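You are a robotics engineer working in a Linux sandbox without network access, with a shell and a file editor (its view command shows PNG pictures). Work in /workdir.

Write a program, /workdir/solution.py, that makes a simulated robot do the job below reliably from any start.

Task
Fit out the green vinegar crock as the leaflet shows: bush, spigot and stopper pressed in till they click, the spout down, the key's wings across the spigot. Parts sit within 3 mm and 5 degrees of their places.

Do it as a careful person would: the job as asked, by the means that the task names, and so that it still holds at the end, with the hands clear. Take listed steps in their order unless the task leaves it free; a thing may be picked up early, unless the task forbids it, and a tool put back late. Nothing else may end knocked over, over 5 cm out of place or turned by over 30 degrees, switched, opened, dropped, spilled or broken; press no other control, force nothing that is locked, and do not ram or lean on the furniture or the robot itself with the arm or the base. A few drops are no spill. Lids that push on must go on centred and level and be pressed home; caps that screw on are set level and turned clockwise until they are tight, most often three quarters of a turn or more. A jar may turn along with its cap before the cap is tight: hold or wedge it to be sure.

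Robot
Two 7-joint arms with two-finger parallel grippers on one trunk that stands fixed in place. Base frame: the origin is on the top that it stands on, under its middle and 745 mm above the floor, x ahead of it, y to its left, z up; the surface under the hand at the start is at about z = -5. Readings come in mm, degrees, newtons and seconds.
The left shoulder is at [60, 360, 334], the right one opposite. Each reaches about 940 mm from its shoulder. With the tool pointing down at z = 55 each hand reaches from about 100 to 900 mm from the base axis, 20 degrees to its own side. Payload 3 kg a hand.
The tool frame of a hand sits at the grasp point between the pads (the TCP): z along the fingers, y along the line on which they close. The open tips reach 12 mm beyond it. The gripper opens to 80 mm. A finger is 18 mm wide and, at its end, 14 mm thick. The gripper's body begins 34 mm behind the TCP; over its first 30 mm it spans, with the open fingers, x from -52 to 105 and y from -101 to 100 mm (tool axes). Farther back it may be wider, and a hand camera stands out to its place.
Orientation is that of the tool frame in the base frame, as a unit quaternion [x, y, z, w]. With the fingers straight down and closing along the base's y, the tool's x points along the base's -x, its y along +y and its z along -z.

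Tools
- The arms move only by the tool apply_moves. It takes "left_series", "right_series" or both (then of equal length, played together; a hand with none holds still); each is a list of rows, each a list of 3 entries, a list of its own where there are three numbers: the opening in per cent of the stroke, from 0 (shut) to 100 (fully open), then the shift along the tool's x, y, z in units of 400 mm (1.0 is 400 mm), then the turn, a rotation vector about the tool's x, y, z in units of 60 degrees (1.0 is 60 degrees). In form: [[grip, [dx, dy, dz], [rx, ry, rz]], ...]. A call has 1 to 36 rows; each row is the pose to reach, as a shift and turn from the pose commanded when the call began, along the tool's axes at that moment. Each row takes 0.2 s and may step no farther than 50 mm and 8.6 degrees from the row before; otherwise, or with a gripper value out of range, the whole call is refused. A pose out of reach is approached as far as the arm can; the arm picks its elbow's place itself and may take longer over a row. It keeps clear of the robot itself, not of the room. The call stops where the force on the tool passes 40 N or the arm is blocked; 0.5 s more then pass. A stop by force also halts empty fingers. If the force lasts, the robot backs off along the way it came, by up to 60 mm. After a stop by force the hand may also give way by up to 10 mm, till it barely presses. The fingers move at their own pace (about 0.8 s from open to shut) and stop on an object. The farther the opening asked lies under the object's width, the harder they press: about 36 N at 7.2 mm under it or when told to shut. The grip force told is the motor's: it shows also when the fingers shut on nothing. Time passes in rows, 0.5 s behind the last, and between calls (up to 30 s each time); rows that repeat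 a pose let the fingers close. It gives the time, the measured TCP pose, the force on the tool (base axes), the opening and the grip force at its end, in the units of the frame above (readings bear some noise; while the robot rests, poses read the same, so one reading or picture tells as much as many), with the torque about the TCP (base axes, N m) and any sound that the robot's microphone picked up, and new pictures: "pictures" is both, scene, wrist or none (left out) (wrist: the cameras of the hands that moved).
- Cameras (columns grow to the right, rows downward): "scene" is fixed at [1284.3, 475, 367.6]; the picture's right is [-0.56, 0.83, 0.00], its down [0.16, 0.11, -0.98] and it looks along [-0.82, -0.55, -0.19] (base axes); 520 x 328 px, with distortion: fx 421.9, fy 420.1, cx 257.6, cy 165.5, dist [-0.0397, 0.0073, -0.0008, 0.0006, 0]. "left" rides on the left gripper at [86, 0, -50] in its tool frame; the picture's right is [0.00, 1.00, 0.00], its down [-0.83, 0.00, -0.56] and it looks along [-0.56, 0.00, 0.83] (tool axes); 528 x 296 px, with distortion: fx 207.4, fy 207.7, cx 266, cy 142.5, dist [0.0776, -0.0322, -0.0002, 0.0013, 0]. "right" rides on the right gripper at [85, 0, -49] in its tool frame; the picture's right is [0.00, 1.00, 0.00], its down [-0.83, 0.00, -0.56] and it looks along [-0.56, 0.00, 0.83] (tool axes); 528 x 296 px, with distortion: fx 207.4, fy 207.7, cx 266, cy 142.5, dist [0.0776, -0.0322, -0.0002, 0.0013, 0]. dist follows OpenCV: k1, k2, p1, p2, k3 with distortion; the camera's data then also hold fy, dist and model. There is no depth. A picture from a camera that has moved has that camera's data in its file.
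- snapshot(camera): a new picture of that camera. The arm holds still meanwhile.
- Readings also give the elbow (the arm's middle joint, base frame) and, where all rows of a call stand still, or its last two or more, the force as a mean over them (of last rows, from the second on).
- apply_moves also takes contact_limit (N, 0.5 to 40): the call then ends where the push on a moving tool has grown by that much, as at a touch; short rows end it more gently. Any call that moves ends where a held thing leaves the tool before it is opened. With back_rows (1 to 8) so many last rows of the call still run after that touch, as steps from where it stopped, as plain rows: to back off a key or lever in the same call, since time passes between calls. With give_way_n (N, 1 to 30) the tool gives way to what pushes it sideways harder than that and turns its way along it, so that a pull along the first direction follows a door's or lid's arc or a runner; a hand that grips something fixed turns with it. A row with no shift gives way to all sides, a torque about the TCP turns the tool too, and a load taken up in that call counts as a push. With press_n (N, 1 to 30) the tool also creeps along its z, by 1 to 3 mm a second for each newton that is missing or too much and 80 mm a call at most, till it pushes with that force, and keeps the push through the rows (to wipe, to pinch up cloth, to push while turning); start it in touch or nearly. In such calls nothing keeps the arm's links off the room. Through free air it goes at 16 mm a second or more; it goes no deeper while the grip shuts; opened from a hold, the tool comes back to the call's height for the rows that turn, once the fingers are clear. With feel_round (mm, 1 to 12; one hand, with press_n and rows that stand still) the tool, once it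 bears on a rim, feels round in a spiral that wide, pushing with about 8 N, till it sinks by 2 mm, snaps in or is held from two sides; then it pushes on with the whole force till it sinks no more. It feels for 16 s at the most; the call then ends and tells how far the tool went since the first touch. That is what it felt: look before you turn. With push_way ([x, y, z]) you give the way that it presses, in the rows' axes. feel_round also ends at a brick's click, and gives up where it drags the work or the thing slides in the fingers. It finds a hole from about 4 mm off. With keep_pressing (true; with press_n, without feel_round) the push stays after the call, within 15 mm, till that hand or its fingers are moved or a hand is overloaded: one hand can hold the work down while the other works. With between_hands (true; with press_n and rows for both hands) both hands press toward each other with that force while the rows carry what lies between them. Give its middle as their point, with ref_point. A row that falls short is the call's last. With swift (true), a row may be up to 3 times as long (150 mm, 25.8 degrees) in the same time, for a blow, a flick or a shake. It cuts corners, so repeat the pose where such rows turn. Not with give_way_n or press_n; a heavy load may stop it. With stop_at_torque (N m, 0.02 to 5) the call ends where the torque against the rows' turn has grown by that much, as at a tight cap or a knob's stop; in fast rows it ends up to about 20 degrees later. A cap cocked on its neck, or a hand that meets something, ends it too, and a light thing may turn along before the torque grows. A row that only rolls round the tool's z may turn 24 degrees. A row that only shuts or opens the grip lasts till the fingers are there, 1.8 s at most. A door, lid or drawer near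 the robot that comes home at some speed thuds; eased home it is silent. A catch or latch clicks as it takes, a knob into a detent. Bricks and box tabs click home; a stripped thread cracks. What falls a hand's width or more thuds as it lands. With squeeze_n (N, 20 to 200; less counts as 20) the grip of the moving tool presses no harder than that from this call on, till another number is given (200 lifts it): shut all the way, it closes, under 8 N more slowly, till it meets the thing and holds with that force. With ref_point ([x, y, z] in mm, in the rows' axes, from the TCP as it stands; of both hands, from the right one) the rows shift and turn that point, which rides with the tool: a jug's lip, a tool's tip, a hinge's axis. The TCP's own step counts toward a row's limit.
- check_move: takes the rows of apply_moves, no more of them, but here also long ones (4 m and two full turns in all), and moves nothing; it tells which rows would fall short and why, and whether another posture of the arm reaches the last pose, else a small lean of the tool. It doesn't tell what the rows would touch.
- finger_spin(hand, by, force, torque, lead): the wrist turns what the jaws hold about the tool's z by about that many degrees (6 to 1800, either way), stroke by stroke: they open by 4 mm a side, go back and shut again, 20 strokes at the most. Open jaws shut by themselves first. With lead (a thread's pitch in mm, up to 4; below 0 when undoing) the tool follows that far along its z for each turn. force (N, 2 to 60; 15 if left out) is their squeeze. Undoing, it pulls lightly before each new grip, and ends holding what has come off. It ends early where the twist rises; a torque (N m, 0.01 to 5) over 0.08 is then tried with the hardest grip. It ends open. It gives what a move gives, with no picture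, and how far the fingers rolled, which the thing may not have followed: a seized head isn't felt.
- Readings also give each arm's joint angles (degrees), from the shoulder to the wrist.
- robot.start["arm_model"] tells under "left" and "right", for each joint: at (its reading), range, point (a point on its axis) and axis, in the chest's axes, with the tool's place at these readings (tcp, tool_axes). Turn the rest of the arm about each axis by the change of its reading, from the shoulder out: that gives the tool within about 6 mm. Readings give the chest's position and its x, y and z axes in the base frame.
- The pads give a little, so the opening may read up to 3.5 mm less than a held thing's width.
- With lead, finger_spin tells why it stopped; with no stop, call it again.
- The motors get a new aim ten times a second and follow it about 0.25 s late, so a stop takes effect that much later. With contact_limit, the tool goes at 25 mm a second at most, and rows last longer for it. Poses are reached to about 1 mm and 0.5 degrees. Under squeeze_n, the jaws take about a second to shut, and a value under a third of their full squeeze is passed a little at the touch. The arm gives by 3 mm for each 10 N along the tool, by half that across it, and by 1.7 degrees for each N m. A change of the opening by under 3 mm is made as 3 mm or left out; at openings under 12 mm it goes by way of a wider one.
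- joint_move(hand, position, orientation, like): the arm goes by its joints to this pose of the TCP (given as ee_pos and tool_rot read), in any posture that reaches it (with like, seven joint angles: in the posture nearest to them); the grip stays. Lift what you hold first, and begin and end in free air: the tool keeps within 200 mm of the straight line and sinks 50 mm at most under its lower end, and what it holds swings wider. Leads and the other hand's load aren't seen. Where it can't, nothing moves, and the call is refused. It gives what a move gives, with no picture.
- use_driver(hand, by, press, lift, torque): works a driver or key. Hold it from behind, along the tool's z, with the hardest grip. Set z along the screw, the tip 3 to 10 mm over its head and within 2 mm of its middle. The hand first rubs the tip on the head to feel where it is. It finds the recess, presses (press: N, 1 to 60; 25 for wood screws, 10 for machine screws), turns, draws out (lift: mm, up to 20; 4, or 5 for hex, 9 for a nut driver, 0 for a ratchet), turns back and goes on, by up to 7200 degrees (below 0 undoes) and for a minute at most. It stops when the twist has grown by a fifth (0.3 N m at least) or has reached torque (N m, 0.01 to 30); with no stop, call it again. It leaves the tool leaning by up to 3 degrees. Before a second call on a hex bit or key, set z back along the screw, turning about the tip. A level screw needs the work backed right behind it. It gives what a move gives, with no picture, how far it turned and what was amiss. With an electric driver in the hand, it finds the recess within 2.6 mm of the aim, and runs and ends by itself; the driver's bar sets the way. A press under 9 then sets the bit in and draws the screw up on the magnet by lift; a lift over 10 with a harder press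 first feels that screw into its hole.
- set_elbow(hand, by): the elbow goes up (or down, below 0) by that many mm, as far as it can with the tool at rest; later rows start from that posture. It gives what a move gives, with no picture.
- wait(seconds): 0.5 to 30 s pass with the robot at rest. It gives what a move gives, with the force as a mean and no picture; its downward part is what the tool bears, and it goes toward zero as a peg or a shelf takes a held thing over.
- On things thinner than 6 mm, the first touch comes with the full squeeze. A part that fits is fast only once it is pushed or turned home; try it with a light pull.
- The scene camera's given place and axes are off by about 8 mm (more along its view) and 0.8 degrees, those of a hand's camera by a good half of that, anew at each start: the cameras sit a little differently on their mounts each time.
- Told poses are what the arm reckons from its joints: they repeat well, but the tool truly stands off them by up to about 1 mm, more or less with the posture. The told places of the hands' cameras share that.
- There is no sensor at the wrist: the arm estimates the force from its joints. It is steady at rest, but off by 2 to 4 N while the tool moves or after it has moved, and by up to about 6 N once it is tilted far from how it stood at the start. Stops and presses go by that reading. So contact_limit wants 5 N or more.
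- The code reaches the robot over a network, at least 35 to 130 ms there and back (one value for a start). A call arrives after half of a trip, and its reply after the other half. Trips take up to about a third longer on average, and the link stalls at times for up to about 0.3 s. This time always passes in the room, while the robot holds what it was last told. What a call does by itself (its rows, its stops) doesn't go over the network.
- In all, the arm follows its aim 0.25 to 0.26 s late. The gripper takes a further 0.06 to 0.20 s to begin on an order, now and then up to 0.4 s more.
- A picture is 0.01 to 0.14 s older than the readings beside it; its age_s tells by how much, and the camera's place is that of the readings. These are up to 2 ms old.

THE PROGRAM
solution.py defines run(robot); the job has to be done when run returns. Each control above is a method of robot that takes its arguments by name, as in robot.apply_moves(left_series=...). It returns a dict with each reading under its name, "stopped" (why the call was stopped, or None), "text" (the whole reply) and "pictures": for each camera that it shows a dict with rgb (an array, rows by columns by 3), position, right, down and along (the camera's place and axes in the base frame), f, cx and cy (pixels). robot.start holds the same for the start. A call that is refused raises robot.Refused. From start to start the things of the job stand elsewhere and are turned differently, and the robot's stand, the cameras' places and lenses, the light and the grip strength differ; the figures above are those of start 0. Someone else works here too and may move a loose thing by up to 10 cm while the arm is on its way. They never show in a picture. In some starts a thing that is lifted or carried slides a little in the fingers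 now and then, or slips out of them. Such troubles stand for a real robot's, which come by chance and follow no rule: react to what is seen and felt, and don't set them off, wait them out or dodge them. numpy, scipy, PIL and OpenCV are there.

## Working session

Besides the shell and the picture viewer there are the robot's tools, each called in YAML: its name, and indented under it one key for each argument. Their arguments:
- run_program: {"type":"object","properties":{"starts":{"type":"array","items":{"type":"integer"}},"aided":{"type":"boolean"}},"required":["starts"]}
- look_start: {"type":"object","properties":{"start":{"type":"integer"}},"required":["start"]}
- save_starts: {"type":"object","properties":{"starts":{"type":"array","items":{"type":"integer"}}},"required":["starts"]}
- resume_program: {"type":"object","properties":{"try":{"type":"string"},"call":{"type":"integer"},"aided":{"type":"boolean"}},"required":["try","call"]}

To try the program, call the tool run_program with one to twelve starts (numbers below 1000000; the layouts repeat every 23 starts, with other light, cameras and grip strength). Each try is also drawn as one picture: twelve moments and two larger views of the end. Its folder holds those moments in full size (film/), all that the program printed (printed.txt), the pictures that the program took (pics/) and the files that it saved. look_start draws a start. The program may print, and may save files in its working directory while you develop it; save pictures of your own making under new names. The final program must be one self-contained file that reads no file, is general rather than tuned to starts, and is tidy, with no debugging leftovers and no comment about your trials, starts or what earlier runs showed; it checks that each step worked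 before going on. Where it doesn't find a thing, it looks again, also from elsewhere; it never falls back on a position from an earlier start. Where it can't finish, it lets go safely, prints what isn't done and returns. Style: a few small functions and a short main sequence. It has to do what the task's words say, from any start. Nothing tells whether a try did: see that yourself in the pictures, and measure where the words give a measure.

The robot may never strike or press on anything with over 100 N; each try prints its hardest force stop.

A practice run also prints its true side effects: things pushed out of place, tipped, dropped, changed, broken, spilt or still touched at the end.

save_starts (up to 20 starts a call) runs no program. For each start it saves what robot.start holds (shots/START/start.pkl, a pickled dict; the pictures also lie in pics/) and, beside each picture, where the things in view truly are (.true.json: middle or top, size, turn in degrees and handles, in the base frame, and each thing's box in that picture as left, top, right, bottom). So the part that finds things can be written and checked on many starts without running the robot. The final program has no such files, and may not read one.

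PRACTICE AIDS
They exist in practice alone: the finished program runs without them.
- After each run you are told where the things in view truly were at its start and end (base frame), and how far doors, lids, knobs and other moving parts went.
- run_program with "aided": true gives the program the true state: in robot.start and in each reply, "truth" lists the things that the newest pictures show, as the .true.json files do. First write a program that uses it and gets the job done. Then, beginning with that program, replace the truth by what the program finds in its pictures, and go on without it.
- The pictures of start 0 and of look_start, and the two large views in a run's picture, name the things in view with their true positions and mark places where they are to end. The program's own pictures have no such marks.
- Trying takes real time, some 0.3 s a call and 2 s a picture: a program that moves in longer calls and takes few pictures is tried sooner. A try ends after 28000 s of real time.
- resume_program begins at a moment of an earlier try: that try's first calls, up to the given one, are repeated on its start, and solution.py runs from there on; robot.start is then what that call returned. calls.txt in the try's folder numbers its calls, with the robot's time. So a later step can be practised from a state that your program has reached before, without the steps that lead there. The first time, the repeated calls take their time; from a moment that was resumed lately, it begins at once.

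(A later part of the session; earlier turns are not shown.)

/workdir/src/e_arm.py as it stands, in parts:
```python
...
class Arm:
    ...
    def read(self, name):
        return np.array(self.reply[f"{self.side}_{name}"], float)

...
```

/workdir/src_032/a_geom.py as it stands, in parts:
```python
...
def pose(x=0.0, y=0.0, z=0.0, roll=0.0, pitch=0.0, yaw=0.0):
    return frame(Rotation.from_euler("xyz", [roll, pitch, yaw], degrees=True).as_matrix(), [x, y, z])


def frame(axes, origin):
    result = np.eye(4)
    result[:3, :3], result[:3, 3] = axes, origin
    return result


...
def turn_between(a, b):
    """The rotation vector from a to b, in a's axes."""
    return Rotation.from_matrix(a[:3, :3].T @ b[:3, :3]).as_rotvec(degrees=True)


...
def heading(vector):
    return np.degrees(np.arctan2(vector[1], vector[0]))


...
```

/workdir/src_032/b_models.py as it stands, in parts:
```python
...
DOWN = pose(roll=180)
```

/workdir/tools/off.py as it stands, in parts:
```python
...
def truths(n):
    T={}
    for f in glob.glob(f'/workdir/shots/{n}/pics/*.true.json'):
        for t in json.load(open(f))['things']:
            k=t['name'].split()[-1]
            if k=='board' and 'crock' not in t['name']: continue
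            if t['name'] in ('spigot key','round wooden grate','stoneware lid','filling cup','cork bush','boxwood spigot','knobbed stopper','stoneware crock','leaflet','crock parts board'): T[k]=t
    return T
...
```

```bash
cd /workdir && cat src/c_view.py src/d_find.py
```

```text
# ---------------------------------------------------------------- seeing

class View:
    """One picture of a hand camera, with the camera's pose corrected by its mount."""

    def __init__(self, picture, tool, opening, mount=pose(), load=None, hold=None):
        axes = Rotation.from_matrix(np.column_stack([picture[k] for k in ("right", "down", "along")])).as_matrix()
        self.at = frame(axes, picture["position"]) @ mount
        self.eye, self.tool, self.opening, self.lens = self.at[:3, 3], tool, opening, picture
        rgb = cv2.GaussianBlur(np.asarray(picture["rgb"], np.float32), (0, 0), 0.6)
        self.contrast = rgb @ np.float32([[0.33, 1.5, 1], [0.33, -1.5, 1], [0.33, 0, -2]])
        self.light = cv2.GaussianBlur(rgb.mean(2), (0, 0), 3) + 15
        self.tint = np.log(rgb + 14) @ np.float32([[1, 0], [-1, -1], [0, 1]])
        self.likenesses = {}
        self.clear = np.pad(np.ones(np.subtract(rgb.shape[:2], 6), np.uint8), 3)
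        for side, piece in itertools.product((1, -1), FINGER):
            corners = [(x * edge, side * (opening / 2 + y), z) for x, y, z in piece for edge in (1, -1)]
            cv2.fillConvexPoly(self.clear, cv2.convexHull(np.int32(self.project(apply(tool, corners)))), 0)
        for solid in load.model if load else []:
            for band in self.project(apply(tool @ hold, solid.bands)):
                hull = cv2.convexHull(np.int32(band))
                cv2.polylines(cv2.fillConvexPoly(self.clear, hull, 0), [hull], True, 0, 7)
        self.grain = grain(self.contrast)
        self.grain *= (self.clear / (norm(self.grain, axis=2) + (self.light / 8) ** 2))[..., None]

    def project(self, points):
        x, y, z = np.moveaxis(apply(inv(self.at), points), -1, 0)
        x, y = x / np.maximum(z, 1), y / np.maximum(z, 1)
        k1, k2, p1, p2, k3 = self.lens["dist"]
        r = np.minimum(x * x + y * y, 2.2)
        scale = 1 + r * (k1 + r * (k2 + r * k3)) + np.clip(2 * (p1 * y + p2 * x), -0.1, 0.1)
        return np.stack([(x * scale + p2 * r) * self.lens["f"] + self.lens["cx"],
                         (y * scale + p1 * r) * self.lens["fy"] + self.lens["cy"]], -1)

    def bodies(self, but):
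        """The models and poses of what else may stand in the way."""
        return [(thing.model, thing.at) for thing in (CROCK, *PARTS) if thing is not but and thing.at is not None]

    def likeness(self, tint):
        """How well each pixel matches the tint, from 0 to 1. The board serves as a grey card."""
        if tint not in self.likenesses:
            grey = np.exp(-(norm(self.tint - (-0.025, -0.07), axis=2) / 0.125) ** 4) * self.clear
            if tint == GREY:
                return grey
            top = self.project(apply(BOARD.at, np.mgrid[-168:169:8, -448:449:8, :1].reshape(3, -1).T))
            board = cv2.fillConvexPoly(np.zeros_like(self.clear), cv2.convexHull(np.int32(top.clip(-9999, 9999))), 1)
            card = self.tint[grey * board > 0.3]
            seen = self.tint - (np.median(card, 0) if len(card) > 50 else (-0.025, -0.07))
            strength = seen @ tint / np.dot(tint, tint)
            astray = norm(seen - strength[..., None] * tint, axis=2) / (0.05 + 0.15 * norm(tint))
            window = np.interp(strength, [0.25, 0.6, 1.5, 2], [0, 1, 1, 0])
            if tint[0] > 0.2:       # off the board, the table and the floor look like the wooden parts
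                window *= board
            self.likenesses[tint] = np.float32(window * np.exp(-astray ** 2) * self.clear)
        return self.likenesses[tint]

    def across(self, points, along):
        """The picture's direction across each edge."""
        return unit(self.project(points + 0.2 * along) - self.project(points))[:, ::-1] * [1, -1]

    def edges_near(self, pixels, across, reach):
        """How far across each pixel the likeliest edge lies, and how clear it is (0 to 1)."""
        steps = np.arange(-reach - 1, reach + 1.1, 0.5)
        line = sample(self.contrast, pixels[:, None] + across[:, None] * steps[:, None], cv2.INTER_CUBIC)
        slope = norm(line[:, 2:] - line[:, :-2], axis=2) / sample(self.light, pixels[:, None]).clip(1)
        before, here, after = slope[:, :-2], slope[:, 1:-1], slope[:, 2:]
        peaks = here * (here >= before) * (here > after)
        best = np.arange(len(pixels)), np.argmax(peaks * np.exp(-(steps[2:-2] / reach) ** 2), 1)
        fine = 0.25 * (after - before)[best] / np.maximum((2 * here - before - after)[best], 1e-6)
        clarity = np.clip((peaks[best] - 0.03) / 0.15, 0, 1) * sample(self.clear, pixels[:, None])[:, 0]
        return steps[2:-2][best[1]] + np.clip(fine, -0.5, 0.5), clarity


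def sample(image, pixels, mode=cv2.INTER_NEAREST):
    return cv2.remap(image, np.float32(np.clip(pixels, -9, 9999)), None, mode)


def grain(image):
    """The edge at each pixel, as a vector at twice its angle: dark on light is the same as light on dark."""
    dx, dy = (np.atleast_3d(cv2.Scharr(image, -1, *order)) / 16 for order in ((1, 0), (0, 1)))
    return np.dstack([(dx * dx - dy * dy).sum(2), (2 * dx * dy).sum(2)])


def nudge(change):
    return frame(Rotation.from_rotvec(change[3:], degrees=True).as_matrix(), change[:3])


def fit_edges(sets, moved, spread, reach, start):
    """The change that best lays edges onto the pictures' edges, and the share of edges that then agree.

    `sets` holds (view, points, directions); `moved(change)` is the points' pose; `spread` is how large each
    of the six changes is likely to be.
    """
    found, seen = [], 0
    for view, points, along in sets:
        at = moved(start)
        pixels, across = view.project(apply(at, points)), view.across(apply(at, points), along @ at[:3, :3].T)
        shift, clarity = view.edges_near(pixels, across, reach)
        seen += int(sample(view.clear, pixels[None]).sum())
        found.append((view, points, across, (pixels * across).sum(1) + shift, clarity))

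    def misses(change):
        at = moved(change)
        return np.concatenate([(view.project(apply(at, points)) * across).sum(1) - aim
                               for view, points, across, aim, _ in found])

    clarity, change, spread = np.concatenate([f[-1] for f in found]), np.array(start, float), np.maximum(spread, 1e-4)
    for _ in range(3):
        miss = misses(change)
        rates = np.array([(misses(change + 0.01 * e) - miss) / 0.01 for e in np.eye(6)])
        weight = clarity / (1 + (3 * miss / reach) ** 2)
        change -= np.linalg.solve((rates * weight) @ rates.T + np.diag(spread ** -2.0),
                                  (rates * weight) @ miss + change / spread ** 2)
    return change, (clarity * (abs(misses(change)) < 0.8)).sum() / max(seen, 20)


def pad_edges(opening, size=1.0):
    """Points and directions along the outline of both pads, drawn at that size."""
    corners = (np.array(PAD) - (0, 3, 0)) * size + (0, 3 + opening / 2, 0)
    corners = np.array([corners, corners * (1, -1, 1)])
    shares, sides = np.linspace(0.2, 0.8, 8)[:, None, None, None], np.diff(corners, axis=1)
    return (corners[:, :-1] + shares * sides).reshape(-1, 3), unit(shares * sides).reshape(-1, 3)


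def find_mount(shots):
    """How the camera truly sits on the hand, from the dark pads' outline in (picture, tool, opening) shots."""
    views = [View(*shot) for shot in shots]
    hands = np.array([inv(view.at) @ view.tool for view in views])
    hand = frame(Rotation.from_matrix(hands[:, :3, :3]).mean().as_matrix(), hands[:, :3, 3].mean(0))
    for view in views:
        view.at, view.clear = pose(), np.ones_like(view.clear)

    def darker_inside(change):
        at = inv(nudge(change)) @ hand
        inner, outer = ([sample(view.contrast, view.project(apply(at, pad_edges(view.opening, size)[0]))[None])[..., 0]
                         for view in views] for size in (0.6, 1.35))
        return np.tanh(2 * np.log(np.add(outer, 6) / np.add(inner, 6))).mean()

    sets, tries = [(view, *pad_edges(view.opening)) for view in views], []
    for change in np.mgrid[-8:9:4, -8:9:4, -15:16:6, :1, :1, :1].reshape(6, -1).T:
        for reach in (8, 4, 2, 1.5):
            change, agree = fit_edges(sets, lambda c: inv(nudge(c)) @ hand, [8, 8, 8, 0, 0, 0.3], reach, change)
        tries.append((agree + darker_inside(change), change))
    agree, change = max(tries, key=lambda t: t[0])
    note("mount", change, agree, max([0] + [a for a, c in tries if norm(c - change) > 1.5]))
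    return nudge(change)


def refine(thing, at, views, spread, axes=pose(), reaches=(4, 2.5, 1.5), focus=WHOLE):
    """The thing's pose after fitting its edges, shifted and turned along these axes, and how well they agree."""
    pivot, change, agree = frame(axes[:3, :3], at[:3, 3]), np.zeros(6), 0
    spin = np.r_[0, 0, 0, at[:3, 2] @ axes[:3, :3]] * (thing.turns is ROUND)

    def moved(change):
        return pivot @ nudge(change - spin * (spin @ change)) @ inv(pivot) @ at

    for reach in reaches:
        sets = [(view, *outline(thing.model, moved(change), view.eye, view.bodies(thing), focus)) for view in views]
        if sets := [edges for edges in sets if len(edges[1])]:
            change, agree = fit_edges(sets, moved, spread, reach, change)
    return moved(change), agree


def slide(thing, at, view, radius):
    """Slide the thing level, by about the radius at most, to where its silhouette best matches in colour and edges."""
    middle = apply(at, thing.middle)
    if angle(unit(middle - view.eye), view.at[:3, 2]) > 58:
        return 0, at
    rates = (view.project(middle + np.eye(3)[:2]) - view.project(middle)).T
    bands = [band for solid in thing.model for band in view.project(apply(at, solid.bands)).clip(-200, 700)]
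    pixels = np.concatenate(bands)
    border, reach = int(min(np.ptp(pixels, axis=0).mean() / 7, 12)) + 2, int(radius * norm(rates, 2))
    low = np.floor(pixels.min(0)) - border
    size = np.int32(np.ceil(pixels.max(0)) + border - low + 1)
    fine = np.zeros(3 * size[::-1], np.float32)
    for band in bands:
        cv2.fillConvexPoly(fine, cv2.convexHull(np.int32(3 * (band - low) + 1.5)), 1)
    mask = cv2.resize(fine, size, interpolation=cv2.INTER_AREA)
    ring = cv2.dilate(mask, cv2.getStructuringElement(cv2.MORPH_ELLIPSE, (2 * border + 1,) * 2))
    ring -= cv2.dilate(mask, np.ones((3, 3)))
    edges = grain(mask) * mask.sum() / norm(grain(mask), axis=2).sum()
    seen, clear = (cv2.warpAffine(np.float32(image), np.c_[np.eye(2), reach - low], size + 2 * reach)
                   for image in (np.dstack([view.likeness(thing.tint), view.grain]), view.clear))
    scores = cv2.matchTemplate(seen, np.dstack([mask - ring * min(1, mask.sum() / ring.sum()), edges]), cv2.TM_CCORR)
    scores /= 2 * np.maximum(cv2.matchTemplate(clear, mask, cv2.TM_CCORR), min(0.7 * mask.sum(), 4000))
    _, score, _, best = cv2.minMaxLoc(scores)
    return score, pose(*np.linalg.lstsq(rates, np.subtract(best, reach))[0]) @ at


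def find(thing, views, rests, spots, radius, spread):
    """How sure the best match is (0 to 2) of any of these resting poses near any of the spots, and its pose."""
    room, fits = Room(thing), []
    tries = [(*slide(thing, pose(*spot) @ rest, view, radius), view) for view in views for spot in spots for rest in rests]
    for score, at, view in sorted(tries, key=lambda t: -t[0]):
        if score < 0.15 or len(fits) > 30:
            break
        if sum(gap(at, other) < 15 for _, other in fits) < 4 and (thing not in PARTS or room.has_place(thing, at, view)):
            at, agree = refine(thing, slide(thing, at, view, radius / 4)[1], [view], spread)
            fits.append((slide(thing, at, view, 0)[0] + agree, at))
    return max(fits, key=lambda fit: fit[0], default=(0, None))


def find_board(views):
    """The board's pose, with x toward the edge that lies away from the robot."""
    sure, at = find(BOARD, views, [pose(z=7, yaw=yaw) for yaw in range(-90, 90, 3)], [(450, 0)], 350, [20, 20, 0, 0, 0, 3])
    note("board", sure)
    if sure < 0.5:
        raise Lost("the parts board is not in sight")
    return refine(BOARD, at, views, [20, 20, 5, 0, 0, 3], reaches=(12, 6, 3, 1.5))[0]


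def find_crock(views):
    spots = apply(BOARD.at, list(itertools.product((-80, 80), range(-320, 321, 160), [0])))[:, :2]
    sure, at = find(CROCK, views, [frame(BOARD.at[:3, :3], [0, 0, BOARD.at[2, 3]])], spots, 120, [9, 9, 3, 0, 0, 0])
    note("crock", sure)
    if sure < 0.9:
        raise Lost("the crock is not in sight")
    at, _ = refine(CROCK, at, views, [5, 5, 5, 0, 0, 0])
    turned = [at @ pose(yaw=yaw) for yaw in range(0, 360, 3)]
    at = max(turned, key=lambda at: sum(slide(CROCK, at, view, 0)[0] for view in views))
    return refine(CROCK, at, views, [5, 5, 5, 0, 0, 5])[0]


def grounded(part, at):
    """The part's pose with these axes when it touches the plane z = 0 over the origin."""
    return frame(at[:3, :3], [0, 0, -(part.cloud @ at[2, :3]).min()])


def find_part(part, views, middle, span):
    """How surely and where the pictures show the part near the middle, as laid out or as it may have fallen."""
    rests = [{BUSH: pose(z=22, pitch=90), SPIGOT: pose(z=32, pitch=90)}.get(part, pose())]
    rests += [grounded(part, pose(pitch=tilt) @ pose(yaw=turn)) for tilt, turn in part.lies if part.strayed]
    rests = [pose(z=BOARD.at[2, 3], yaw=yaw) @ rest for rest in rests
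             for yaw in range(0, 360 // len(part.turns) if abs(rest[2, 2]) > 0.99 else 360, 15)]
    shifts = [(x, y, 0) for x in range(-span[0], span[0] + 1, 90) for y in range(-span[1], span[1] + 1, 90)]
    sure, at = find(part, views, rests, apply(frame(BOARD.at[:3, :3], middle), shifts)[:, :2], 60, [5, 5, 0, 0, 0, 10])
    note("find", part.name, sure)
    return sure, at


def measure(thing, starts, views, focus=WHOLE, yaw=3):
    """The best fit from any of these poses, with the height free, and how well it agrees."""
    tilt = 3 if thing in PARTS and thing.strayed and abs(starts[0][2, 2]) < 0.99 else 0
    return max((refine(thing, at, views, [4, 4, 2, tilt, tilt, yaw], reaches=(7, 4, 2.5, 1.5), focus=focus)
                for at in starts), key=lambda fit: fit[1])


def around(at, radius):
    return [at] + [pose(*side * radius * axis) @ at for axis in np.eye(3) for side in (1, -1)]


def track(part, views):
    """The part's pose in these pictures if it is still about where it was; else None."""
    at, agree = measure(part, around(part.at, 3) + [slide(part, part.at, view, 12)[1] for view in views], views)
    cover = max(slide(part, at, view, 0)[0] for view in views)
    note("track", part.name, cover, agree)
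    return at if agree + cover / 3 > 0.5 else None


def track_crock(views, focus):
    """Measure the crock anew: its turn from the whole of it, its place from the piece in focus."""
    starts = [CROCK.at @ pose(x, y) for x in (0, -5, 5) for y in range(-12, 13, 4)]
    at, _ = measure(CROCK, starts, views, focus, yaw=0)
    if focus[0]:
        turned, _ = refine(CROCK, at, views, [8, 8, 2, 0, 0, 4], reaches=(12, 7, 4, 2.5, 1.5))
        at = frame(turned[:3, :3], apply(at, focus[:3])) @ inv(pose(*focus[:3]))
    at, agree = measure(CROCK, around(at, 2), views, focus, yaw=0)
    check(CROCK, "aim", agree, (at - CROCK.at)[:3, 3], at=at)
    if agree < 0.38:
        raise Lost("the crock is not where it was")
    CROCK.at = at


def in_hand(part, holds, views, mount):
    """The held part's pose in the tool's frame, fitted from each of these holds, and how well it agrees."""
    last = views[-1]
    views = [View({**last.lens, "rgb": view.lens["rgb"]}, last.tool, last.opening, mount) for view in views]
    fits = [refine(part, last.tool @ hold, views, [2, 0.3, 2, 0.3, 3, 1], last.tool) for hold in holds]
    return [(inv(last.tool) @ at, agree) for at, agree in fits]
```

```bash
cd /workdir && cat src/y_truth.py src/z_dbg.py mk.sh lg lf; cat tools/off.py; cat /tmp/drop2.py
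```

```text
def true_pose(name,t,z0=None):
    c=t['centre']
    if name=='crock': return pose(*c[:2],t['foot_top_z'][0],yaw=t['yaw']-90)@pose(-8.5)
    if name=='board': return pose(*c[:2],t['foot_top_z'][0]+12,yaw=t['yaw']-90)
    if name=='bush': return pose(*c,yaw=t['yaw']-90)@pose(1,pitch=90)
    if name=='spigot': return pose(*c,yaw=t['yaw']-90)@pose(-20.5,0,3.4,pitch=90)
    return pose(*c[:2],t['foot_top_z'][0],yaw=t['yaw']-90 if name=='key' else 0)
def check(thing,label,*more,at=None,look=None):
    if look is not None and _spy.truth: look.look()
    at=thing.at if at is None else at
    if at is None: return note('CHECK',label,thing.name,'none')
    if thing.name not in _spy.fresh: return note('CHECK',label,thing.name,'at',at[:3,3],*more)
    t=_spy.truth[thing.name]; mid={'crock':[8.2,0,105],'bush':[0,0,-1],'spigot':[3.4,0,20.5],'key':[0,0,22],'grate':[0,0,26],'lid':[0,0,20],'cup':[0,0,32],'stopper':[0,0,18.5]}[thing.name]
    e=apply(at,mid)-t['centre']; yaw=heading(at[:3,2] if thing.name in('bush','spigot') else at[:3,0])
    note('CHECK',label,thing.name,'err',e.round(1),*(['yaw',round((yaw-t['yaw']+180)%180-90,1)] if thing.name in('crock','bush','spigot','key') else []),'tilt',t['tilt'],*more)

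# ---- development harness (never part of the final program)
import pickle as _pk, traceback as _tb, re as _re
class _Spy:
    def __init__(s, r): s.r=r; s.start=r.start; s.Refused=r.Refused; s.n=0; s.log=open('log.txt','w'); s.truth={}; s.see(r.start); s.last=r.start
    def see(s, rep):
        if rep.get('truth') or not hasattr(s,'fresh'): s.fresh=[t['name'].split()[-1] for t in rep.get('truth') or []]
        for t in rep.get('truth') or []:
            k=t['name'].split()[-1]; o=s.truth.get(k); s.truth[k]=t
            P={p.name:p for p in PARTS}.get(k)
            if o and k not in('flap','board') and norm(np.subtract(o['centre'],t['centre']))>4 and not (P and (P.at is None or P.started) and s.n>34):
                s.log.write(f"# MOVED {k} {o['centre']} -> {t['centre']} yaw {o['yaw']}->{t['yaw']} tilt {t['tilt']}\n")
    def __getattr__(s, name):
        f=getattr(s.r,name)
        def call(**k):
            rep=f(**k); s.n+=1; s.see(rep)
            side='left' if 'left_series' in k or 'left' in (k.get('hand'),k.get('camera')) else 'right'
            o={a:(np.round(b,2).tolist() if isinstance(b,list) else b) for a,b in k.items() if 'series' not in a}
            line=f'{s.n} {name} {side} {o}'
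            if side+'_ee_pos' in rep:
                s.last=rep
                line+=f" t={rep['t']} p={rep[side+'_ee_pos']} F={rep[side+'_wrist_force']} w={rep[side+'_gripper_width']}/{rep[side+'_gripper_force']} q={np.round(rep[side+'_joint angles']).astype(int).tolist()}"
            extra=[l for l in rep['text'].split('\n') if not _re.match(r't:|left_|right_|chest|taken|\w+ joints allow',l)]
            s.log.write(line+' '+' | '.join(extra)+'\n'); s.log.flush()
            if name=='snapshot':
                _pk.dump(dict(pic=rep['pictures'][k['camera']],truth=rep.get('truth'),side=side,state=dict(at={t.name:t.at for t in (BOARD,CROCK,*PARTS)},started=[p.name for p in PARTS if p.started],fitted=[p.name for p in PARTS if p.fitted],mount=_arms[side].mount,hold=_arms[side].hold,load=_arms[side].load and _arms[side].load.name),last={a:b for a,b in s.last.items() if a not in('pictures','truth')}),open(f'{side[0]}_{s.n:03d}.pkl','wb'))
            return rep
        return call
def note(*a):
    _spy.log.write('# '+' '.join(str(np.round(x,2)) if isinstance(x,(np.ndarray,float,np.floating)) else str(x) for x in a)+'\n'); _spy.log.flush()
_run=run
_arms={}; _init=Arm.__init__
def _init2(s,r,side): _init(s,r,side); _arms[side]=s
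Arm.__init__=_init2
def run(robot):
    global _spy
    _spy=_Spy(robot)
    np.set_printoptions(suppress=True,linewidth=200)
    try: _run(_spy)
    except Exception as e: print(' < '.join(f'{f.name}:{f.lineno}' for f in _tb.extract_tb(e.__traceback__)[:0:-1]), repr(e)[:300])
#!/bin/bash
cd /workdir; cat src/a_geom.py src/b_models.py src/c_view.py src/d_find.py src/e_arm.py src/f_task.py src/y_truth.py "$@" src/z_dbg.py > solution.py; python3 -m py_compile solution.py
#!/bin/bash
# short view of a run's log: ./lg RUN_startN [regex] [width]
grep -hE "${2:-^#|heard|stopped|out of reach|feel_round}" /workdir/runs/$1/log.txt | sed -E 's/apply_moves //; s/, .push_way.: \[[^]]*\]//; s/; the commanded pose.*//; s/the force on the tool changed by as much as was asked/TOUCH/; s/ +/ /g; s/CHECK //; s/stops so far: [0-9]+, the hardest at [0-9]+ N( \| )?//; s/the force on the tool passed its limit at/LIMIT/; s/\(the readings.*//; s/ \((left|right) hand\)//'"; s/'//g" | cut -c1-${3:-260}
#!/bin/bash
# filtered log
/workdir/lg $1 '^#|heard|LIMIT|reach|feel|left the' ${2:-170} | grep -vE "^# (travel|find |survey|hover|track|held aim|rim |in hand|after|mount|board|crock|close|press [02] |press 22)" | sed -E 's/ q=\[[^]]*\]//'
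import sys; sys.path.insert(0,'/workdir/tools')
from shape import *
import shape
_BASE=list(CROCK.model)
class R:
    def __init__(s,n): s.start=pickle.load(open(f'/workdir/shots/{n}/start.pkl','rb'))
def mkarms(n):
    r=R(n); l,rr=Arm(r,'left'),Arm(r,'right'); l.other,rr.other=rr,l; return l,rr
def truths(n):
    T={}
    for f in glob.glob(f'/workdir/shots/{n}/pics/*.true.json'):
        for t in json.load(open(f))['things']:
            k=t['name'].split()[-1]
            if k=='board' and 'crock' not in t['name']: continue
            if t['name'] in ('spigot key','round wooden grate','stoneware lid','filling cup','cork bush','boxwood spigot','knobbed stopper','stoneware crock','leaflet','crock parts board'): T[k]=t
    return T
def setup(n):
    T=truths(n)
    for t in (CROCK,*PARTS): t.at=true_pose(t.name,T[t.name]) if t.name in T else None; t.fitted=False
    BOARD.at=true_pose('board',T['board']) if 'board' in T else CROCK.at@pose(69)
    return T
THINGS={t.name:t for t in (BOARD,CROCK,*PARTS)}
NAMES=('spigot key','round wooden grate','stoneware lid','filling cup','cork bush','boxwood spigot','knobbed stopper','stoneware crock','crock parts board')
def snap(f,state=True,mask=True):
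    """view of a pickled snapshot; restores the program's state at that moment"""
    if not f.endswith('.pkl'): r,n=f.split(':'); f=glob.glob(f'/workdir/runs/{r}/?_{int(n):03d}.pkl')[0]
    d=pickle.load(open(f,'rb')); s=d['side']; l=d['last']; st=d['state']
    if state:
        for k,a in st['at'].items(): THINGS[k].at=a
        CROCK.model=_BASE+[Solid(s.profile,q.seat@s.at,s.slab,s.stretch) for q in PARTS if q.name in st.get('fitted',()) for s in q.model]
        for p in PARTS: p.fitted=p.name in st.get('fitted',()); p.sticks=inv(CROCK.at)@p.at if p.name in st['started'] and p.at is not None else None
    ld=THINGS.get(st['load'])
    v=View(d['pic'],frame(Rotation.from_quat(l[s+'_tool_rot']).as_matrix(),l[s+'_ee_pos']),l[s+'_gripper_width'],pose() if st['mount'] is None else st['mount'],ld if mask else None,st['hold'])
    v.side=s; v.n=int(f[-7:-4]); v.truth={t['name'].split()[-1]:t for t in d['truth'] or [] if t['name'] in NAMES}; v.ld=ld; v.hold=st['hold']; v.mount=st['mount']; v.f=f; v.last=l; return v
def snaps(run): return sorted(glob.glob(f'/workdir/runs/{run}/?_*.pkl'),key=lambda f:f[-7:])
import re
def events(runs,pat):
    """(run, match, numbers of the preceding snapshots)"""
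    for run in runs:
        ns=[]
        for l in open(f'/workdir/runs/{run}/log.txt'):
            if re.match(r'\d+ snapshot',l): ns.append(int(l.split()[0]))
            m=re.match(pat,l)
            if m: yield run,m,ns[:]
def allruns(*pre): return [p.split('/')[-1] for q in pre for p in sorted(glob.glob(f'/workdir/runs/{q}*'))]
def plot(sets,out='/workdir/v/f3.png'):
    im=np.full((480,1000,3),255,np.uint8)
    for f in (lambda p:(int(270-p[1]*.38),int(400-p[0]*.38)),lambda p:(int(640+p[0]*.38),int(400-p[2]*.38))):
        for t in (BOARD,CROCK,*PARTS):
            if t.at is not None:
                for p in apply(t.at,t.cloud[::3]): cv2.circle(im,f(p),0,(0,120,0))
        for S,c in zip(sets,((255,0,0),(0,0,255),(0,170,200),(150,150,150))):
            for s in S: cv2.circle(im,f(s),int(s[3]*.38),c,1,cv2.LINE_AA)
    cv2.imwrite(out,im)

_pick=pick; _dropped=set()
def pick(part, arms, plan):
    arm=_pick(part, arms, plan)
    if part.name in _dropped or part.started or part in (GRATE,LID): return arm
    _dropped.add(part.name); rng=np.random.default_rng(int(CROCK.at[0,3]*10)+len(_dropped))
    arm.load=None
    arm.move(pose(*rng.uniform(-25,25,2),rng.uniform(0,20))@arm.tool@pose(pitch=rng.uniform(-15,15),roll=rng.uniform(-12,12)),step=8,rest=1)
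    arm.move(grip=80,rest=8)
    raise Trouble('practice drop')
```

```bash
cd /workdir && awk '/===== grate/{f=1} f' runs/032_start42/log.txt | sed -E 's/apply_moves //' | cut -c1-330 | head -50
```

```text
# ===== grate
# cost 185.91
# cost 185.91
# plan grate left 15.0 plan_grasp 4
# travel left 25 0.74 (0, -12, 0, 0, 0, 18, 0)
306 left {} t=568.6 p=[105.3, -225.0, 124.4] F=[-0.4, -0.9, -1.8] w=79.6/0.0 q=[49, 26, 34, 127, -46, 22, 44] 
307 left {} t=569.8 p=[134.2, -216.6, 124.4] F=[-0.7, -0.1, -1.8] w=79.6/0.0 q=[46, 26, 34, 128, -44, 21, 41] 
308 snapshot left {'camera': 'left'} 
309 left {} t=571.3 p=[76.6, -233.6, 124.4] F=[1.0, 1.9, -2.2] w=79.6/0.0 q=[53, 27, 33, 125, -46, 23, 48] 
310 snapshot left {'camera': 'left'} 
311 left {} t=572.4 p=[105.0, -225.0, 124.6] F=[2.3, -0.5, -2.4] w=79.6/0.1 q=[50, 26, 33, 127, -45, 22, 44] 
# track grate 0.91 0.52
# CHECK hover grate err [ 0.8  0.4 -0.6] tilt 0
312 left {} t=573.9 p=[107.0, -223.7, 94.8] F=[2.3, 1.4, -1.0] w=39.8/0.1 q=[53, 30, 29, 126, -50, 19, 48] left hand out of reach, approached as far as the arm can: row 3 (row 3: the arm would meet the robot's body; short by 10.0 mm and 0.0 degrees)
# TROUBLE the left hand fell short
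313 left {} t=575.7 p=[106.9, -223.7, 94.6] F=[2.1, 1.1, -1.2] w=55.8/0.0 q=[53, 30, 29, 126, -50, 19, 48] 
314 left {} t=577.5 p=[107.3, -223.2, 144.0] F=[0.9, 1.5, -2.1] w=55.8/0.0 q=[46, 24, 37, 128, -43, 23, 42] 
315 left {} t=578.9 p=[107.2, -223.2, 144.0] F=[0.5, 1.8, -2.1] w=79.6/0.2 q=[46, 24, 37, 128, -43, 23, 42] 
# travel left 198 13.02 (0, 0, 0, 0, 0, 0, 0)
316 left {} t=588.7 p=[436.2, 578.4, 426.5] F=[1.2, 1.4, -2.3] w=79.6/0.0 q=[-14, -23, -14, 128, -6, 75, -25] 
317 left {} t=589.7 p=[439.9, 576.3, 430.0] F=[-0.1, 0.8, -2.9] w=79.6/0.1 q=[-13, -23, -14, 127, -6, 75, -25] 
318 joint_move left {'hand': 'left', 'position': [439.97, 575.98, 430.0], 'like': [-31.3, -22.23, 1.44, 127.38, 0.56, 74.84, -30.12], 'orientation': [0.0, 1.0, 0.0, 0.0]} t=591.0 p=[439.9, 575.9, 429.7] F=[0.4, 0.7, -1.9] w=79.6/0.1 q=[-31, -22, 1, 127, 0, 75, -30] 
# cost 190.24
# cost 190.24
# plan grate left 15.0 plan_grasp 4
# travel left 24 8.89 (0, 0, 0, 0, 0, 0, 0)
319 left {} t=608.4 p=[111.5, -226.3, 127.7] F=[1.2, 1.6, 0.2] w=79.6/0.0 q=[42, 28, 40, 126, -14, 23, -46] 
320 left {} t=609.4 p=[108.6, -224.7, 124.9] F=[1.4, 2.0, -0.3] w=79.6/0.1 q=[42, 29, 40, 126, -14, 24, -45] 
321 left {} t=610.4 p=[108.6, -224.6, 124.9] F=[1.7, 1.9, -0.4] w=79.6/0.0 q=[42, 29, 40, 126, -14, 24, -45] 
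322 snapshot left {'camera': 'left'} 
323 left {} t=611.7 p=[88.1, -203.1, 125.1] F=[1.8, 1.3, -2.3] w=79.6/0.1 q=[42, 26, 42, 131, -13, 21, -44] 
324 snapshot left {'camera': 'left'} 
325 left {} t=612.8 p=[108.4, -224.5, 124.1] F=[2.0, -0.1, -1.1] w=79.6/0.0 q=[42, 29, 40, 126, -14, 24, -45] 
# track grate 0.91 0.43
# CHECK hover grate err [ 0.9 -0.4 -3.2] tilt 0
326 left {} t=614.3 p=[107.8, -225.3, 95.2] F=[1.0, 1.1, -0.6] w=39.8/0.0 q=[45, 33, 37, 125, -16, 21, -44] left hand out of reach, approached as far as the arm can: row 3 (row 3: the arm would meet the robot's body; short by 13.0 mm and 0.0 degrees)
# TROUBLE the left hand fell short
327 left {} t=616.1 p=[107.9, -225.2, 95.2] F=[1.1, 1.0, -0.7] w=55.8/0.0 q=[45, 33, 37, 125, -16, 21, -44] 
328 left {} t=617.9 p=[108.5, -225.0, 145.9] F=[0.5, 0.9, -1.3] w=55.8/0.1 q=[40, 27, 43, 126, -12, 26, -46] 
329 left {} t=619.3 p=[108.3, -225.0, 145.7] F=[0.1, 0.9, -1.4] w=79.6/0.1 q=[40, 27, 43, 126, -12, 26, -46] 
# travel left 209 5.08 (0, -12, 0, 0, 0, 0, 0)
330 left {} t=629.0 p=[441.7, 576.6, 427.3] F=[2.2, 1.6, -0.1] w=79.6/0.1 q=[-17, -22, -11, 127, -4, 75, -26] 
331 left {} t=630.0 p=[440.0, 575.6, 429.6] F=[2.4, 0.6, -0.5] w=79.6/0.1 q=[-17, -23, -10, 128, -4, 75, -26] 
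# cost 243.08
# cost 243.08
# plan grate left 15.0 plan_grasp 4
# travel left 38 1.84 (0, -12, 0, 14, 0, 0, 0)
332 left {} t=646.2 p=[107.0, -225.5, 123.7] F=[3.1, -0.8, -1.3] w=79.6/0.0 q=[51, 26, 31, 127, -44, 20, 43] 
333 left {} t=647.2 p=[107.8, -224.3, 122.3] F=[1.9, -0.8, -1.6] w=79.6/0.0 q=[51, 26, 32, 127, -44, 21, 43] 
334 left {} t=648.4 p=[136.8, -216.6, 121.8] F=[3.1, -0.7, 0.0] w=79.6/0.0 q=[48, 26, 32, 128, -43, 20, 39] 
```

```bash
cd /workdir && awk '/===== grate/{f=1} f' runs/032_start38/log.txt | sed -E 's/apply_moves //' | cut -c1-250 | head -40
```

```text
# ===== grate
# cost 112.04
# cost 112.04
# plan grate right 10.0 plan_grasp 4
# travel left 1 30 (0, 0, 0, 0, 0, 0, 0)
186 left {} t=372.5 p=[435.6, 574.9, 430.3] F=[0.9, -1.8, -0.1] w=80.0/0.1 q=[-33, -23, 3, 128, 1, 75, -30] 
187 left {} t=373.5 p=[440.1, 575.6, 430.3] F=[-0.8, -1.6, -0.4] w=80.0/0.2 q=[-33, -22, 3, 127, 1, 75, -30] 
# TROUBLE the right arm cannot reach that far
# cost 116.69
# cost 116.69
# plan grate right 5.0 plan_grasp 4
# TROUBLE the right arm cannot reach that far
# cost 116.8
# cost 116.8
# plan grate right 5.0 plan_grasp 4
# TROUBLE the right arm cannot reach that far
# cost 117.45
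# cost 117.45
# plan grate right 10.0 plan_grasp 4
# TROUBLE the right arm cannot reach that far
```

```bash
cd /workdir && ls runs/032_start42 | grep -v pkl; ls runs/032_start42/film | head -20; cat > /tmp/l1.py <<'E'
exec(open('/workdir/tools/off.py').read())
for n in range(23):
    T=truths(n)
    print(n, ' '.join(f"{k[:3]}({T[k]['centre'][0]:.0f},{T[k]['centre'][1]:.0f})" for k in ('board','crock','bush','spigot','key','grate','lid','cup','stopper') if k in T), T['crock']['yaw'] if 'crock' in T else '')
E
OMP_NUM_THREADS=1 python3 /tmp/l1.py
```

```text
calls.txt
film
film.png
log.txt
pics
printed.txt
solution.py
00_0s.png
01_34s.png
02_65s.png
03_121s.png
04_154s.png
05_192s.png
06_235s.png
07_296s.png
08_381s.png
09_476s.png
10_589s.png
11_709s.png
0 cro(433,-98) bus(518,-313) spi(591,90) key(576,303) gra(306,-332) lid(466,279) cup(474,-417) sto(367,80) 81.0
1 boa(529,-47) cro(469,-39) bus(560,-253) spi(622,153) key(590,340) gra(508,-417) lid(468,340) cup(619,-313) sto(465,93) 83.0
2 cro(453,-47) bus(527,-267) spi(620,132) key(703,221) gra(298,-404) lid(580,283) cup(568,-386) sto(410,133) 78.0
3 cro(470,-51) bus(561,-264) spi(622,141) key(631,295) gra(326,-362) lid(493,315) cup(417,-389) sto(420,180) 83.0
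4 boa(443,22) cro(403,67) bus(333,-154) spi(644,113) key(558,337) gra(136,-98) lid(684,281) cup(210,-184) sto(452,223) 42.0
5 boa(453,12) cro(415,59) bus(334,-159) spi(658,93) key(697,156) lid(821,194) cup(298,-307) sto(549,156) 39.0
6 boa(435,41) cro(393,84) bus(332,-139) spi(632,139) key(607,220) gra(304,-288) lid(674,372) cup(113,-44) sto(516,260) 44.0
7 boa(460,31) cro(410,65) bus(394,-166) spi(633,167) key(789,246) gra(291,-349) lid(653,318) cup(225,-100) sto(496,269) 56.0
8 boa(425,15) cro(381,57) bus(330,-170) spi(616,124) key(658,201) gra(135,-122) lid(605,376) cup(223,-256) sto(425,235) 47.0
9 boa(486,-77) cro(427,-62) bus(491,-285) spi(603,110) key(446,245) gra(569,-336) lid(522,353) cup(239,-388) sto(474,130) 76.0
10 boa(514,-203) cro(454,-201) bus(564,-405) spi(589,4) key(462,87) gra(434,-630) lid(488,215) cup(583,-626) sto(386,-16) 88.0
11 boa(465,7) cro(422,50) bus(364,-174) spi(660,109) key(753,121) gra(157,-192) lid(621,311) cup(314,-225) sto(534,227) 45.0
12 boa(491,-59) cro(431,-47) bus(505,-266) spi(599,133) key(703,177) gra(387,-326) lid(543,241) cup(373,-453) sto(356,-159) 78.0
13 boa(510,17) cro(450,25) bus(539,-189) spi(603,216) key(710,346) gra(521,-418) lid(503,440) cup(307,-262) sto(388,185) 82.0
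14 boa(505,-198) cro(445,-197) bus(557,-399) spi(577,10) key(617,66) gra(375,-595) lid(457,185) cup(555,-628) sto(437,32) 89.0
15 boa(505,-45) cro(446,-30) bus(510,-253) spi(621,142) key(736,192) gra(320,-291) lid(516,349) cup(443,-422) sto(430,189) 75.0
16 boa(396,56) cro(349,93) bus(318,-136) spi(578,181) key(619,411) gra(58,-114) lid(700,323) cup(241,-210) sto(424,280) 52.0
17 boa(497,-214) cro(436,-210) bus(542,-417) spi(576,-8) key(609,131) gra(427,-481) lid(437,204) cup(381,-618) sto(402,2) 86.0
18 boa(465,-167) cro(406,-154) bus(478,-375) spi(575,24) key(437,74) gra(272,-544) lid(451,204) cup(412,-404) sto(420,-32) 78.0
19 boa(451,-10) cro(411,35) bus(339,-185) spi(653,79) key(671,126) gra(106,-225) lid(681,248) cup(199,-264) sto(482,149) 41.0
20 boa(446,20) cro(407,66) bus(332,-153) spi(649,107) key(572,322) gra(230,-77) lid(729,350) cup(238,-313) sto(519,264) 41.0
21 cro(399,47) bus(336,-177) spi(638,101) key(773,118) gra(155,-90) lid(763,269) cup(246,-328) sto(496,126) 44.0
22 boa(474,-81) cro(415,-67) bus(483,-289) spi(587,108) key(691,236) gra(456,-517) lid(524,267) cup(419,-394) sto(447,84) 77.0
```

View /workdir/runs/032_start42/film.png

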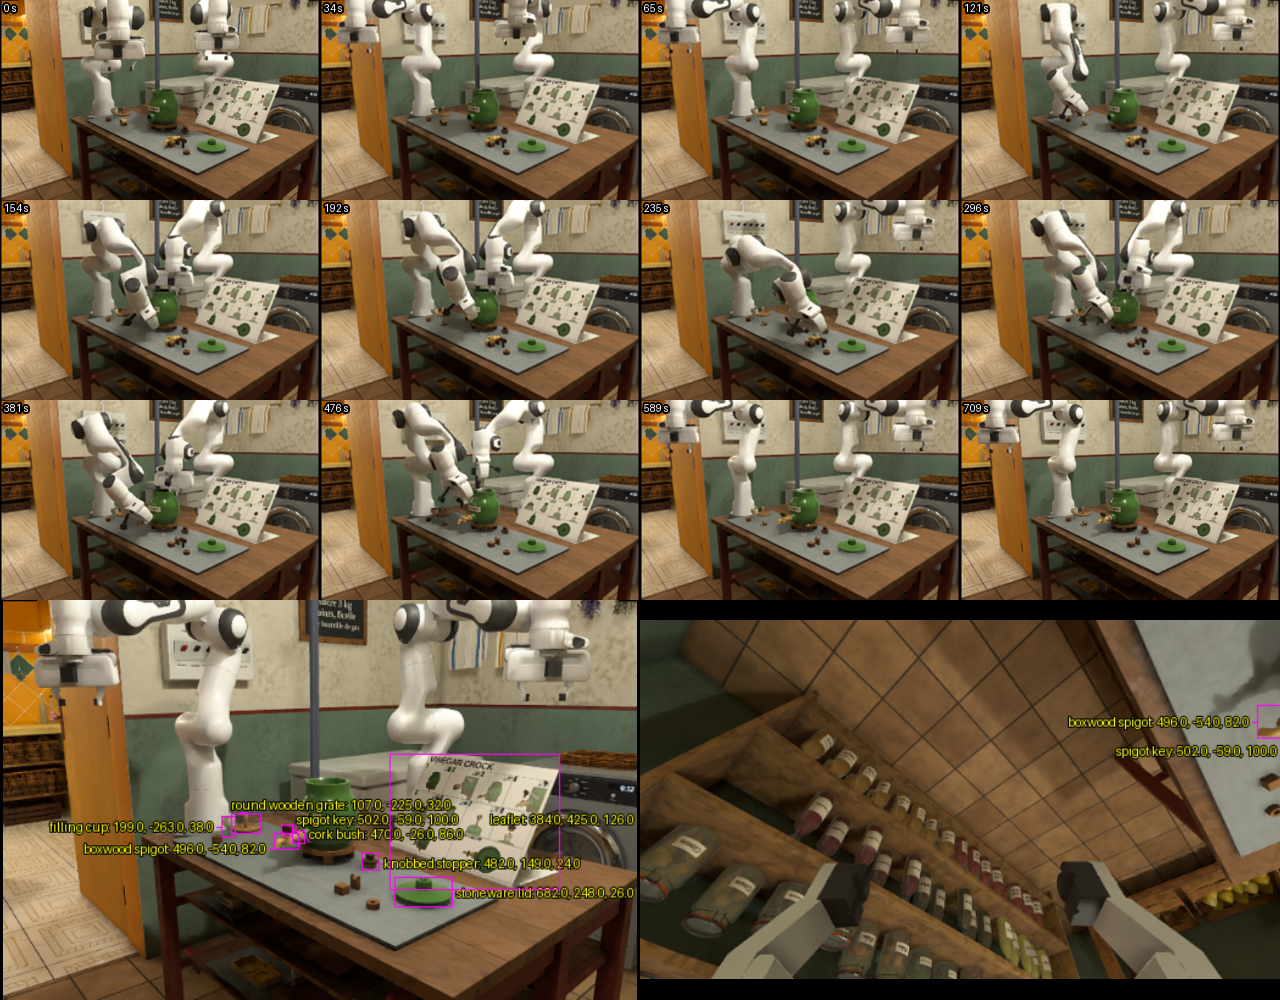

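```bash
cd /workdir && grep -h "plan grate\|would meet" runs/0[23]*/log.txt -H | sed -E 's/apply_moves //; s/F=.*q=/q=/' | cut -c1-220
```

```text
runs/021_start0/log.txt:# plan grate 127.36 right 25.0
runs/022_start4/log.txt:# plan grate 122.98 left 15.0
runs/022_start5/log.txt:# plan grate 142.44 left 20.0
runs/022_start5/log.txt:# plan grate 131.24 left 15.0
runs/022_start5/log.txt:216 left {} t=430.9 p=[99.3, -115.0, 286.1] q=[20, -7, 59, 128, 21, 68, -142] left hand out of reach, approached as far as the arm can: row 11 (row 11: the arm would meet the other arm; short by 7
runs/022_start9/log.txt:140 right {} t=297.5 p=[470.4, -233.4, 428.8] q=[-31, -39, 41, 133, 18, 70, 12] right hand out of reach, approached as far as the arm can: row 11 (row 11: the arm would meet the other arm; short b
runs/023_start0/log.txt:# plan grate 128.01 right 25.0
runs/023_start0/log.txt:# plan grate 128.24 right 25.0
runs/023_start1/log.txt:# plan grate 69.51 right 0.0
runs/023_start10/log.txt:# plan grate 77.46 right 0.0
runs/023_start10/log.txt:# plan grate 87.47 right 5.0
runs/023_start5/log.txt:# plan grate 143.31 left 20.0
runs/023_start9/log.txt:# plan grate 66.84 right 0.0
runs/026_start13/log.txt:# plan grate right 0.0 plan_grasp 4
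runs/026_start13/log.txt:# plan grate right 0.0 plan_grasp 4
runs/026_start14/log.txt:# plan grate right 10.0 plan_grasp 4
runs/026_start15/log.txt:# plan grate right 32.0 plan_shift 4
runs/026_start15/log.txt:# plan grate right 0.0 plan_shift 4
runs/032_start25/log.txt:# plan grate right 10.0 plan_grasp 4
runs/032_start25/log.txt:# plan grate right 25.0 plan_grasp 4
runs/032_start27/log.txt:# plan grate left 15.0 plan_grasp 4
runs/032_start29/log.txt:# plan grate right 5.0 plan_grasp 4
runs/032_start29/log.txt:# plan grate right 10.0 plan_grasp 4
runs/032_start29/log.txt:# plan grate left 5.0 plan_grasp 4
runs/032_start30/log.txt:# plan grate right 15.0 plan_grasp 4
runs/032_start30/log.txt:# plan grate right 30.0 plan_grasp 4
runs/032_start31/log.txt:# plan grate left 10.0 plan_grasp 4
runs/032_start34/log.txt:# plan grate left 10.0 plan_grasp 4
runs/032_start38/log.txt:# plan grate right 10.0 plan_grasp 4
runs/032_start38/log.txt:# plan grate right 5.0 plan_grasp 4
runs/032_start38/log.txt:# plan grate right 5.0 plan_grasp 4
runs/032_start38/log.txt:# plan grate right 10.0 plan_grasp 4
runs/032_start39/log.txt:# plan grate right 20.0 plan_grasp 4
runs/032_start39/log.txt:# plan grate left 35.0 plan_grasp 4
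runs/032_start40/log.txt:# plan grate right 5.0 plan_grasp 4
runs/032_start42/log.txt:# plan grate left 15.0 plan_grasp 4
runs/032_start42/log.txt:312 left {} t=573.9 p=[107.0, -223.7, 94.8] q=[53, 30, 29, 126, -50, 19, 48] left hand out of reach, approached as far as the arm can: row 3 (row 3: the arm would meet the robot's body; short by 
runs/032_start42/log.txt:# plan grate left 15.0 plan_grasp 4
runs/032_start42/log.txt:326 left {} t=614.3 p=[107.8, -225.3, 95.2] q=[45, 33, 37, 125, -16, 21, -44] left hand out of reach, approached as far as the arm can: row 3 (row 3: the arm would meet the robot's body; short by
runs/032_start42/log.txt:# plan grate left 15.0 plan_grasp 4
runs/032_start42/log.txt:339 left {} t=652.6 p=[107.4, -224.5, 95.7] q=[53, 30, 28, 126, -49, 19, 47] left hand out of reach, approached as far as the arm can: row 3 (row 3: the arm would meet the robot's body; short by 
runs/032_start42/log.txt:# plan grate left 15.0 plan_grasp 4
runs/032_start42/log.txt:352 left {} t=693.1 p=[108.9, -225.6, 96.2] q=[45, 32, 36, 125, -16, 21, -44] left hand out of reach, approached as far as the arm can: row 3 (row 3: the arm would meet the robot's body; short by
```

```bash
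cd /workdir && cat > /tmp/probe.py <<'E'

def run(robot):
    arms = left, right = Arm(robot, "left"), Arm(robot, "right")
    left.other, right.other = right, left
    f=open('probe.txt','w')
    def cm(arm,*goals):
        start=arm.tool
        rows=[[50.0, ((inv(start) @ g)[:3, 3] / 400).round(6).tolist(),(turn_between(start, g) / 60).round(6).tolist()] for g in goals]
        return robot.r.check_move(**{arm.side+'_series':rows})
    t=left.tool
    r=cm(left,frame(t[:3,:3],[106,-225,48])); print({k:v for k,v in r.items() if k not in('truth',)})
    for x in (60,106,130,160):
        for y in (-260,-225,-190,-150,-100):
            r=cm(left,frame(t[:3,:3],[x,y,150]),frame(t[:3,:3],[x,y,30])); f.write(f"L {x} {y} {r['text']!r}\n")
    for yaw in range(0,360,45):
        for lean in (0,20,40):
            g=pose(106,-225,48,pitch=lean,yaw=yaw)@pose(yaw=-yaw+heading(t[:3,0]))@DOWN
            r=cm(left,pose(z=70)@g,g); f.write(f"L yaw {yaw} lean {lean} {r['text']!r}\n")
    for yaw in (0,30,60,90,120):
        for lean in (0,20,40,60):
          for h in (0,180):
            g=pose(106,-225,48,pitch=lean,yaw=yaw)@pose(yaw=h)@DOWN
            r=cm(right,pose(150,0,200)@g,pose(z=70)@g,g); f.write(f"R yaw {yaw} lean {lean} h {h} {r['text']!r}\n")
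    f.close()
E
./mk.sh /tmp/probe.py; sed -n '305,314p' runs/032_start42/calls.txt | cut -c1-150
```

```text
305 557.8 s apply_moves
306 568.6 s apply_moves
307 569.8 s apply_moves
308 569.9 s snapshot
309 571.3 s apply_moves
310 571.4 s snapshot
311 572.4 s apply_moves
312 573.9 s apply_moves
313 575.7 s apply_moves
314 577.5 s apply_moves
```

resume_program:
  try: "032_start42"
  call: 311

```text
start 42: the program ran to its end; ended at 579 s after 85 calls; force stops 0; side effects: none; picture: runs/033_start42/film.png
truly, at the start (base frame, mm): spigot key middle [671.0, 126.0, 28.0], turned -138.0 degrees; round wooden grate middle [106.0, -225.0, 32.0], turned -48.0 degrees; stoneware lid middle [681.0, 248.0, 26.0], turned 40.0 degrees; filling cup middle [199.0, -264.0, 38.0], turned 178.0 degrees; cork bush middle [338.0, -185.0, 28.0], turned 41.0 degrees; boxwood spigot middle [653.0, 79.0, 35.0], turned 41.0 degrees; knobbed stopper middle [482.0, 149.0, 24.0], turned -101.0 degrees; leaflet middle [384.0, 425.0, 126.0], turned 34.0 degrees; stoneware crock middle [411.0, 35.0, 111.0], turned 41.0 degrees; crock parts board middle [451.0, -10.0, 16.0], turned 41.0 degrees
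truly, at the end (base frame, mm): spigot key middle [502.0, -59.0, 100.0], turned -136.0 degrees; round wooden grate middle [107.0, -225.0, 32.0], turned -48.0 degrees; stoneware lid middle [682.0, 248.0, 26.0], turned 40.0 degrees; filling cup middle [199.0, -263.0, 38.0], turned 178.0 degrees; cork bush middle [470.0, -26.0, 86.0], turned 44.0 degrees; boxwood spigot middle [496.0, -54.0, 82.0], turned 44.0 degrees; knobbed stopper middle [482.0, 149.0, 24.0], turned -101.0 degrees; wrapped nougat bar middle [204.0, -274.0, -200.0], turned 42.0 degrees; gift goods board middle [138.0, -199.0, -220.0], turned 41.0 degrees; stoneware crock middle [410.0, 37.0, 111.0], turned 44.0 degrees; crock parts board middle [452.0, -10.0, 16.0], turned 41.0 degrees
truly, parts that move: brown carton left bottom flap turns from 90 (shut) to 0 (open) degrees: 0 at the start, 0 to 0 on the way, 0 at the end; brown carton front bottom flap turns from 90 (shut) to 0 (open) degrees: 0 at the start, 0 to 0 on the way, 0 at the end; brown carton back bottom flap turns from 90 (shut) to 0 (open) degrees: 0 at the start, 0 to 0 on the way, 0 at the end; brown carton right bottom flap turns from 90 (shut) to 0 (open) degrees: -0 at the start, -0 to -0 on the way, -0 at the end
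{'stopped': None, 'text': "left hand would fall short: row 1 (row 1: the arm would meet the robot's body; short by 48.0 mm and 0.0 degrees; no clear posture reaches the last pose from here; it does with the tool turned by [-4.0, 14.0, -4.0] degrees about the base axes)", 'left hand would fall short': "row 1 (row 1: the arm would meet the robot's body; short by 48.0 mm and 0.0 degrees; no clear posture reaches the last pose from here; it does with the tool turned by [-4.0, 14.0, -4.0] degrees about the base axes)", 'pictures': {}}
```

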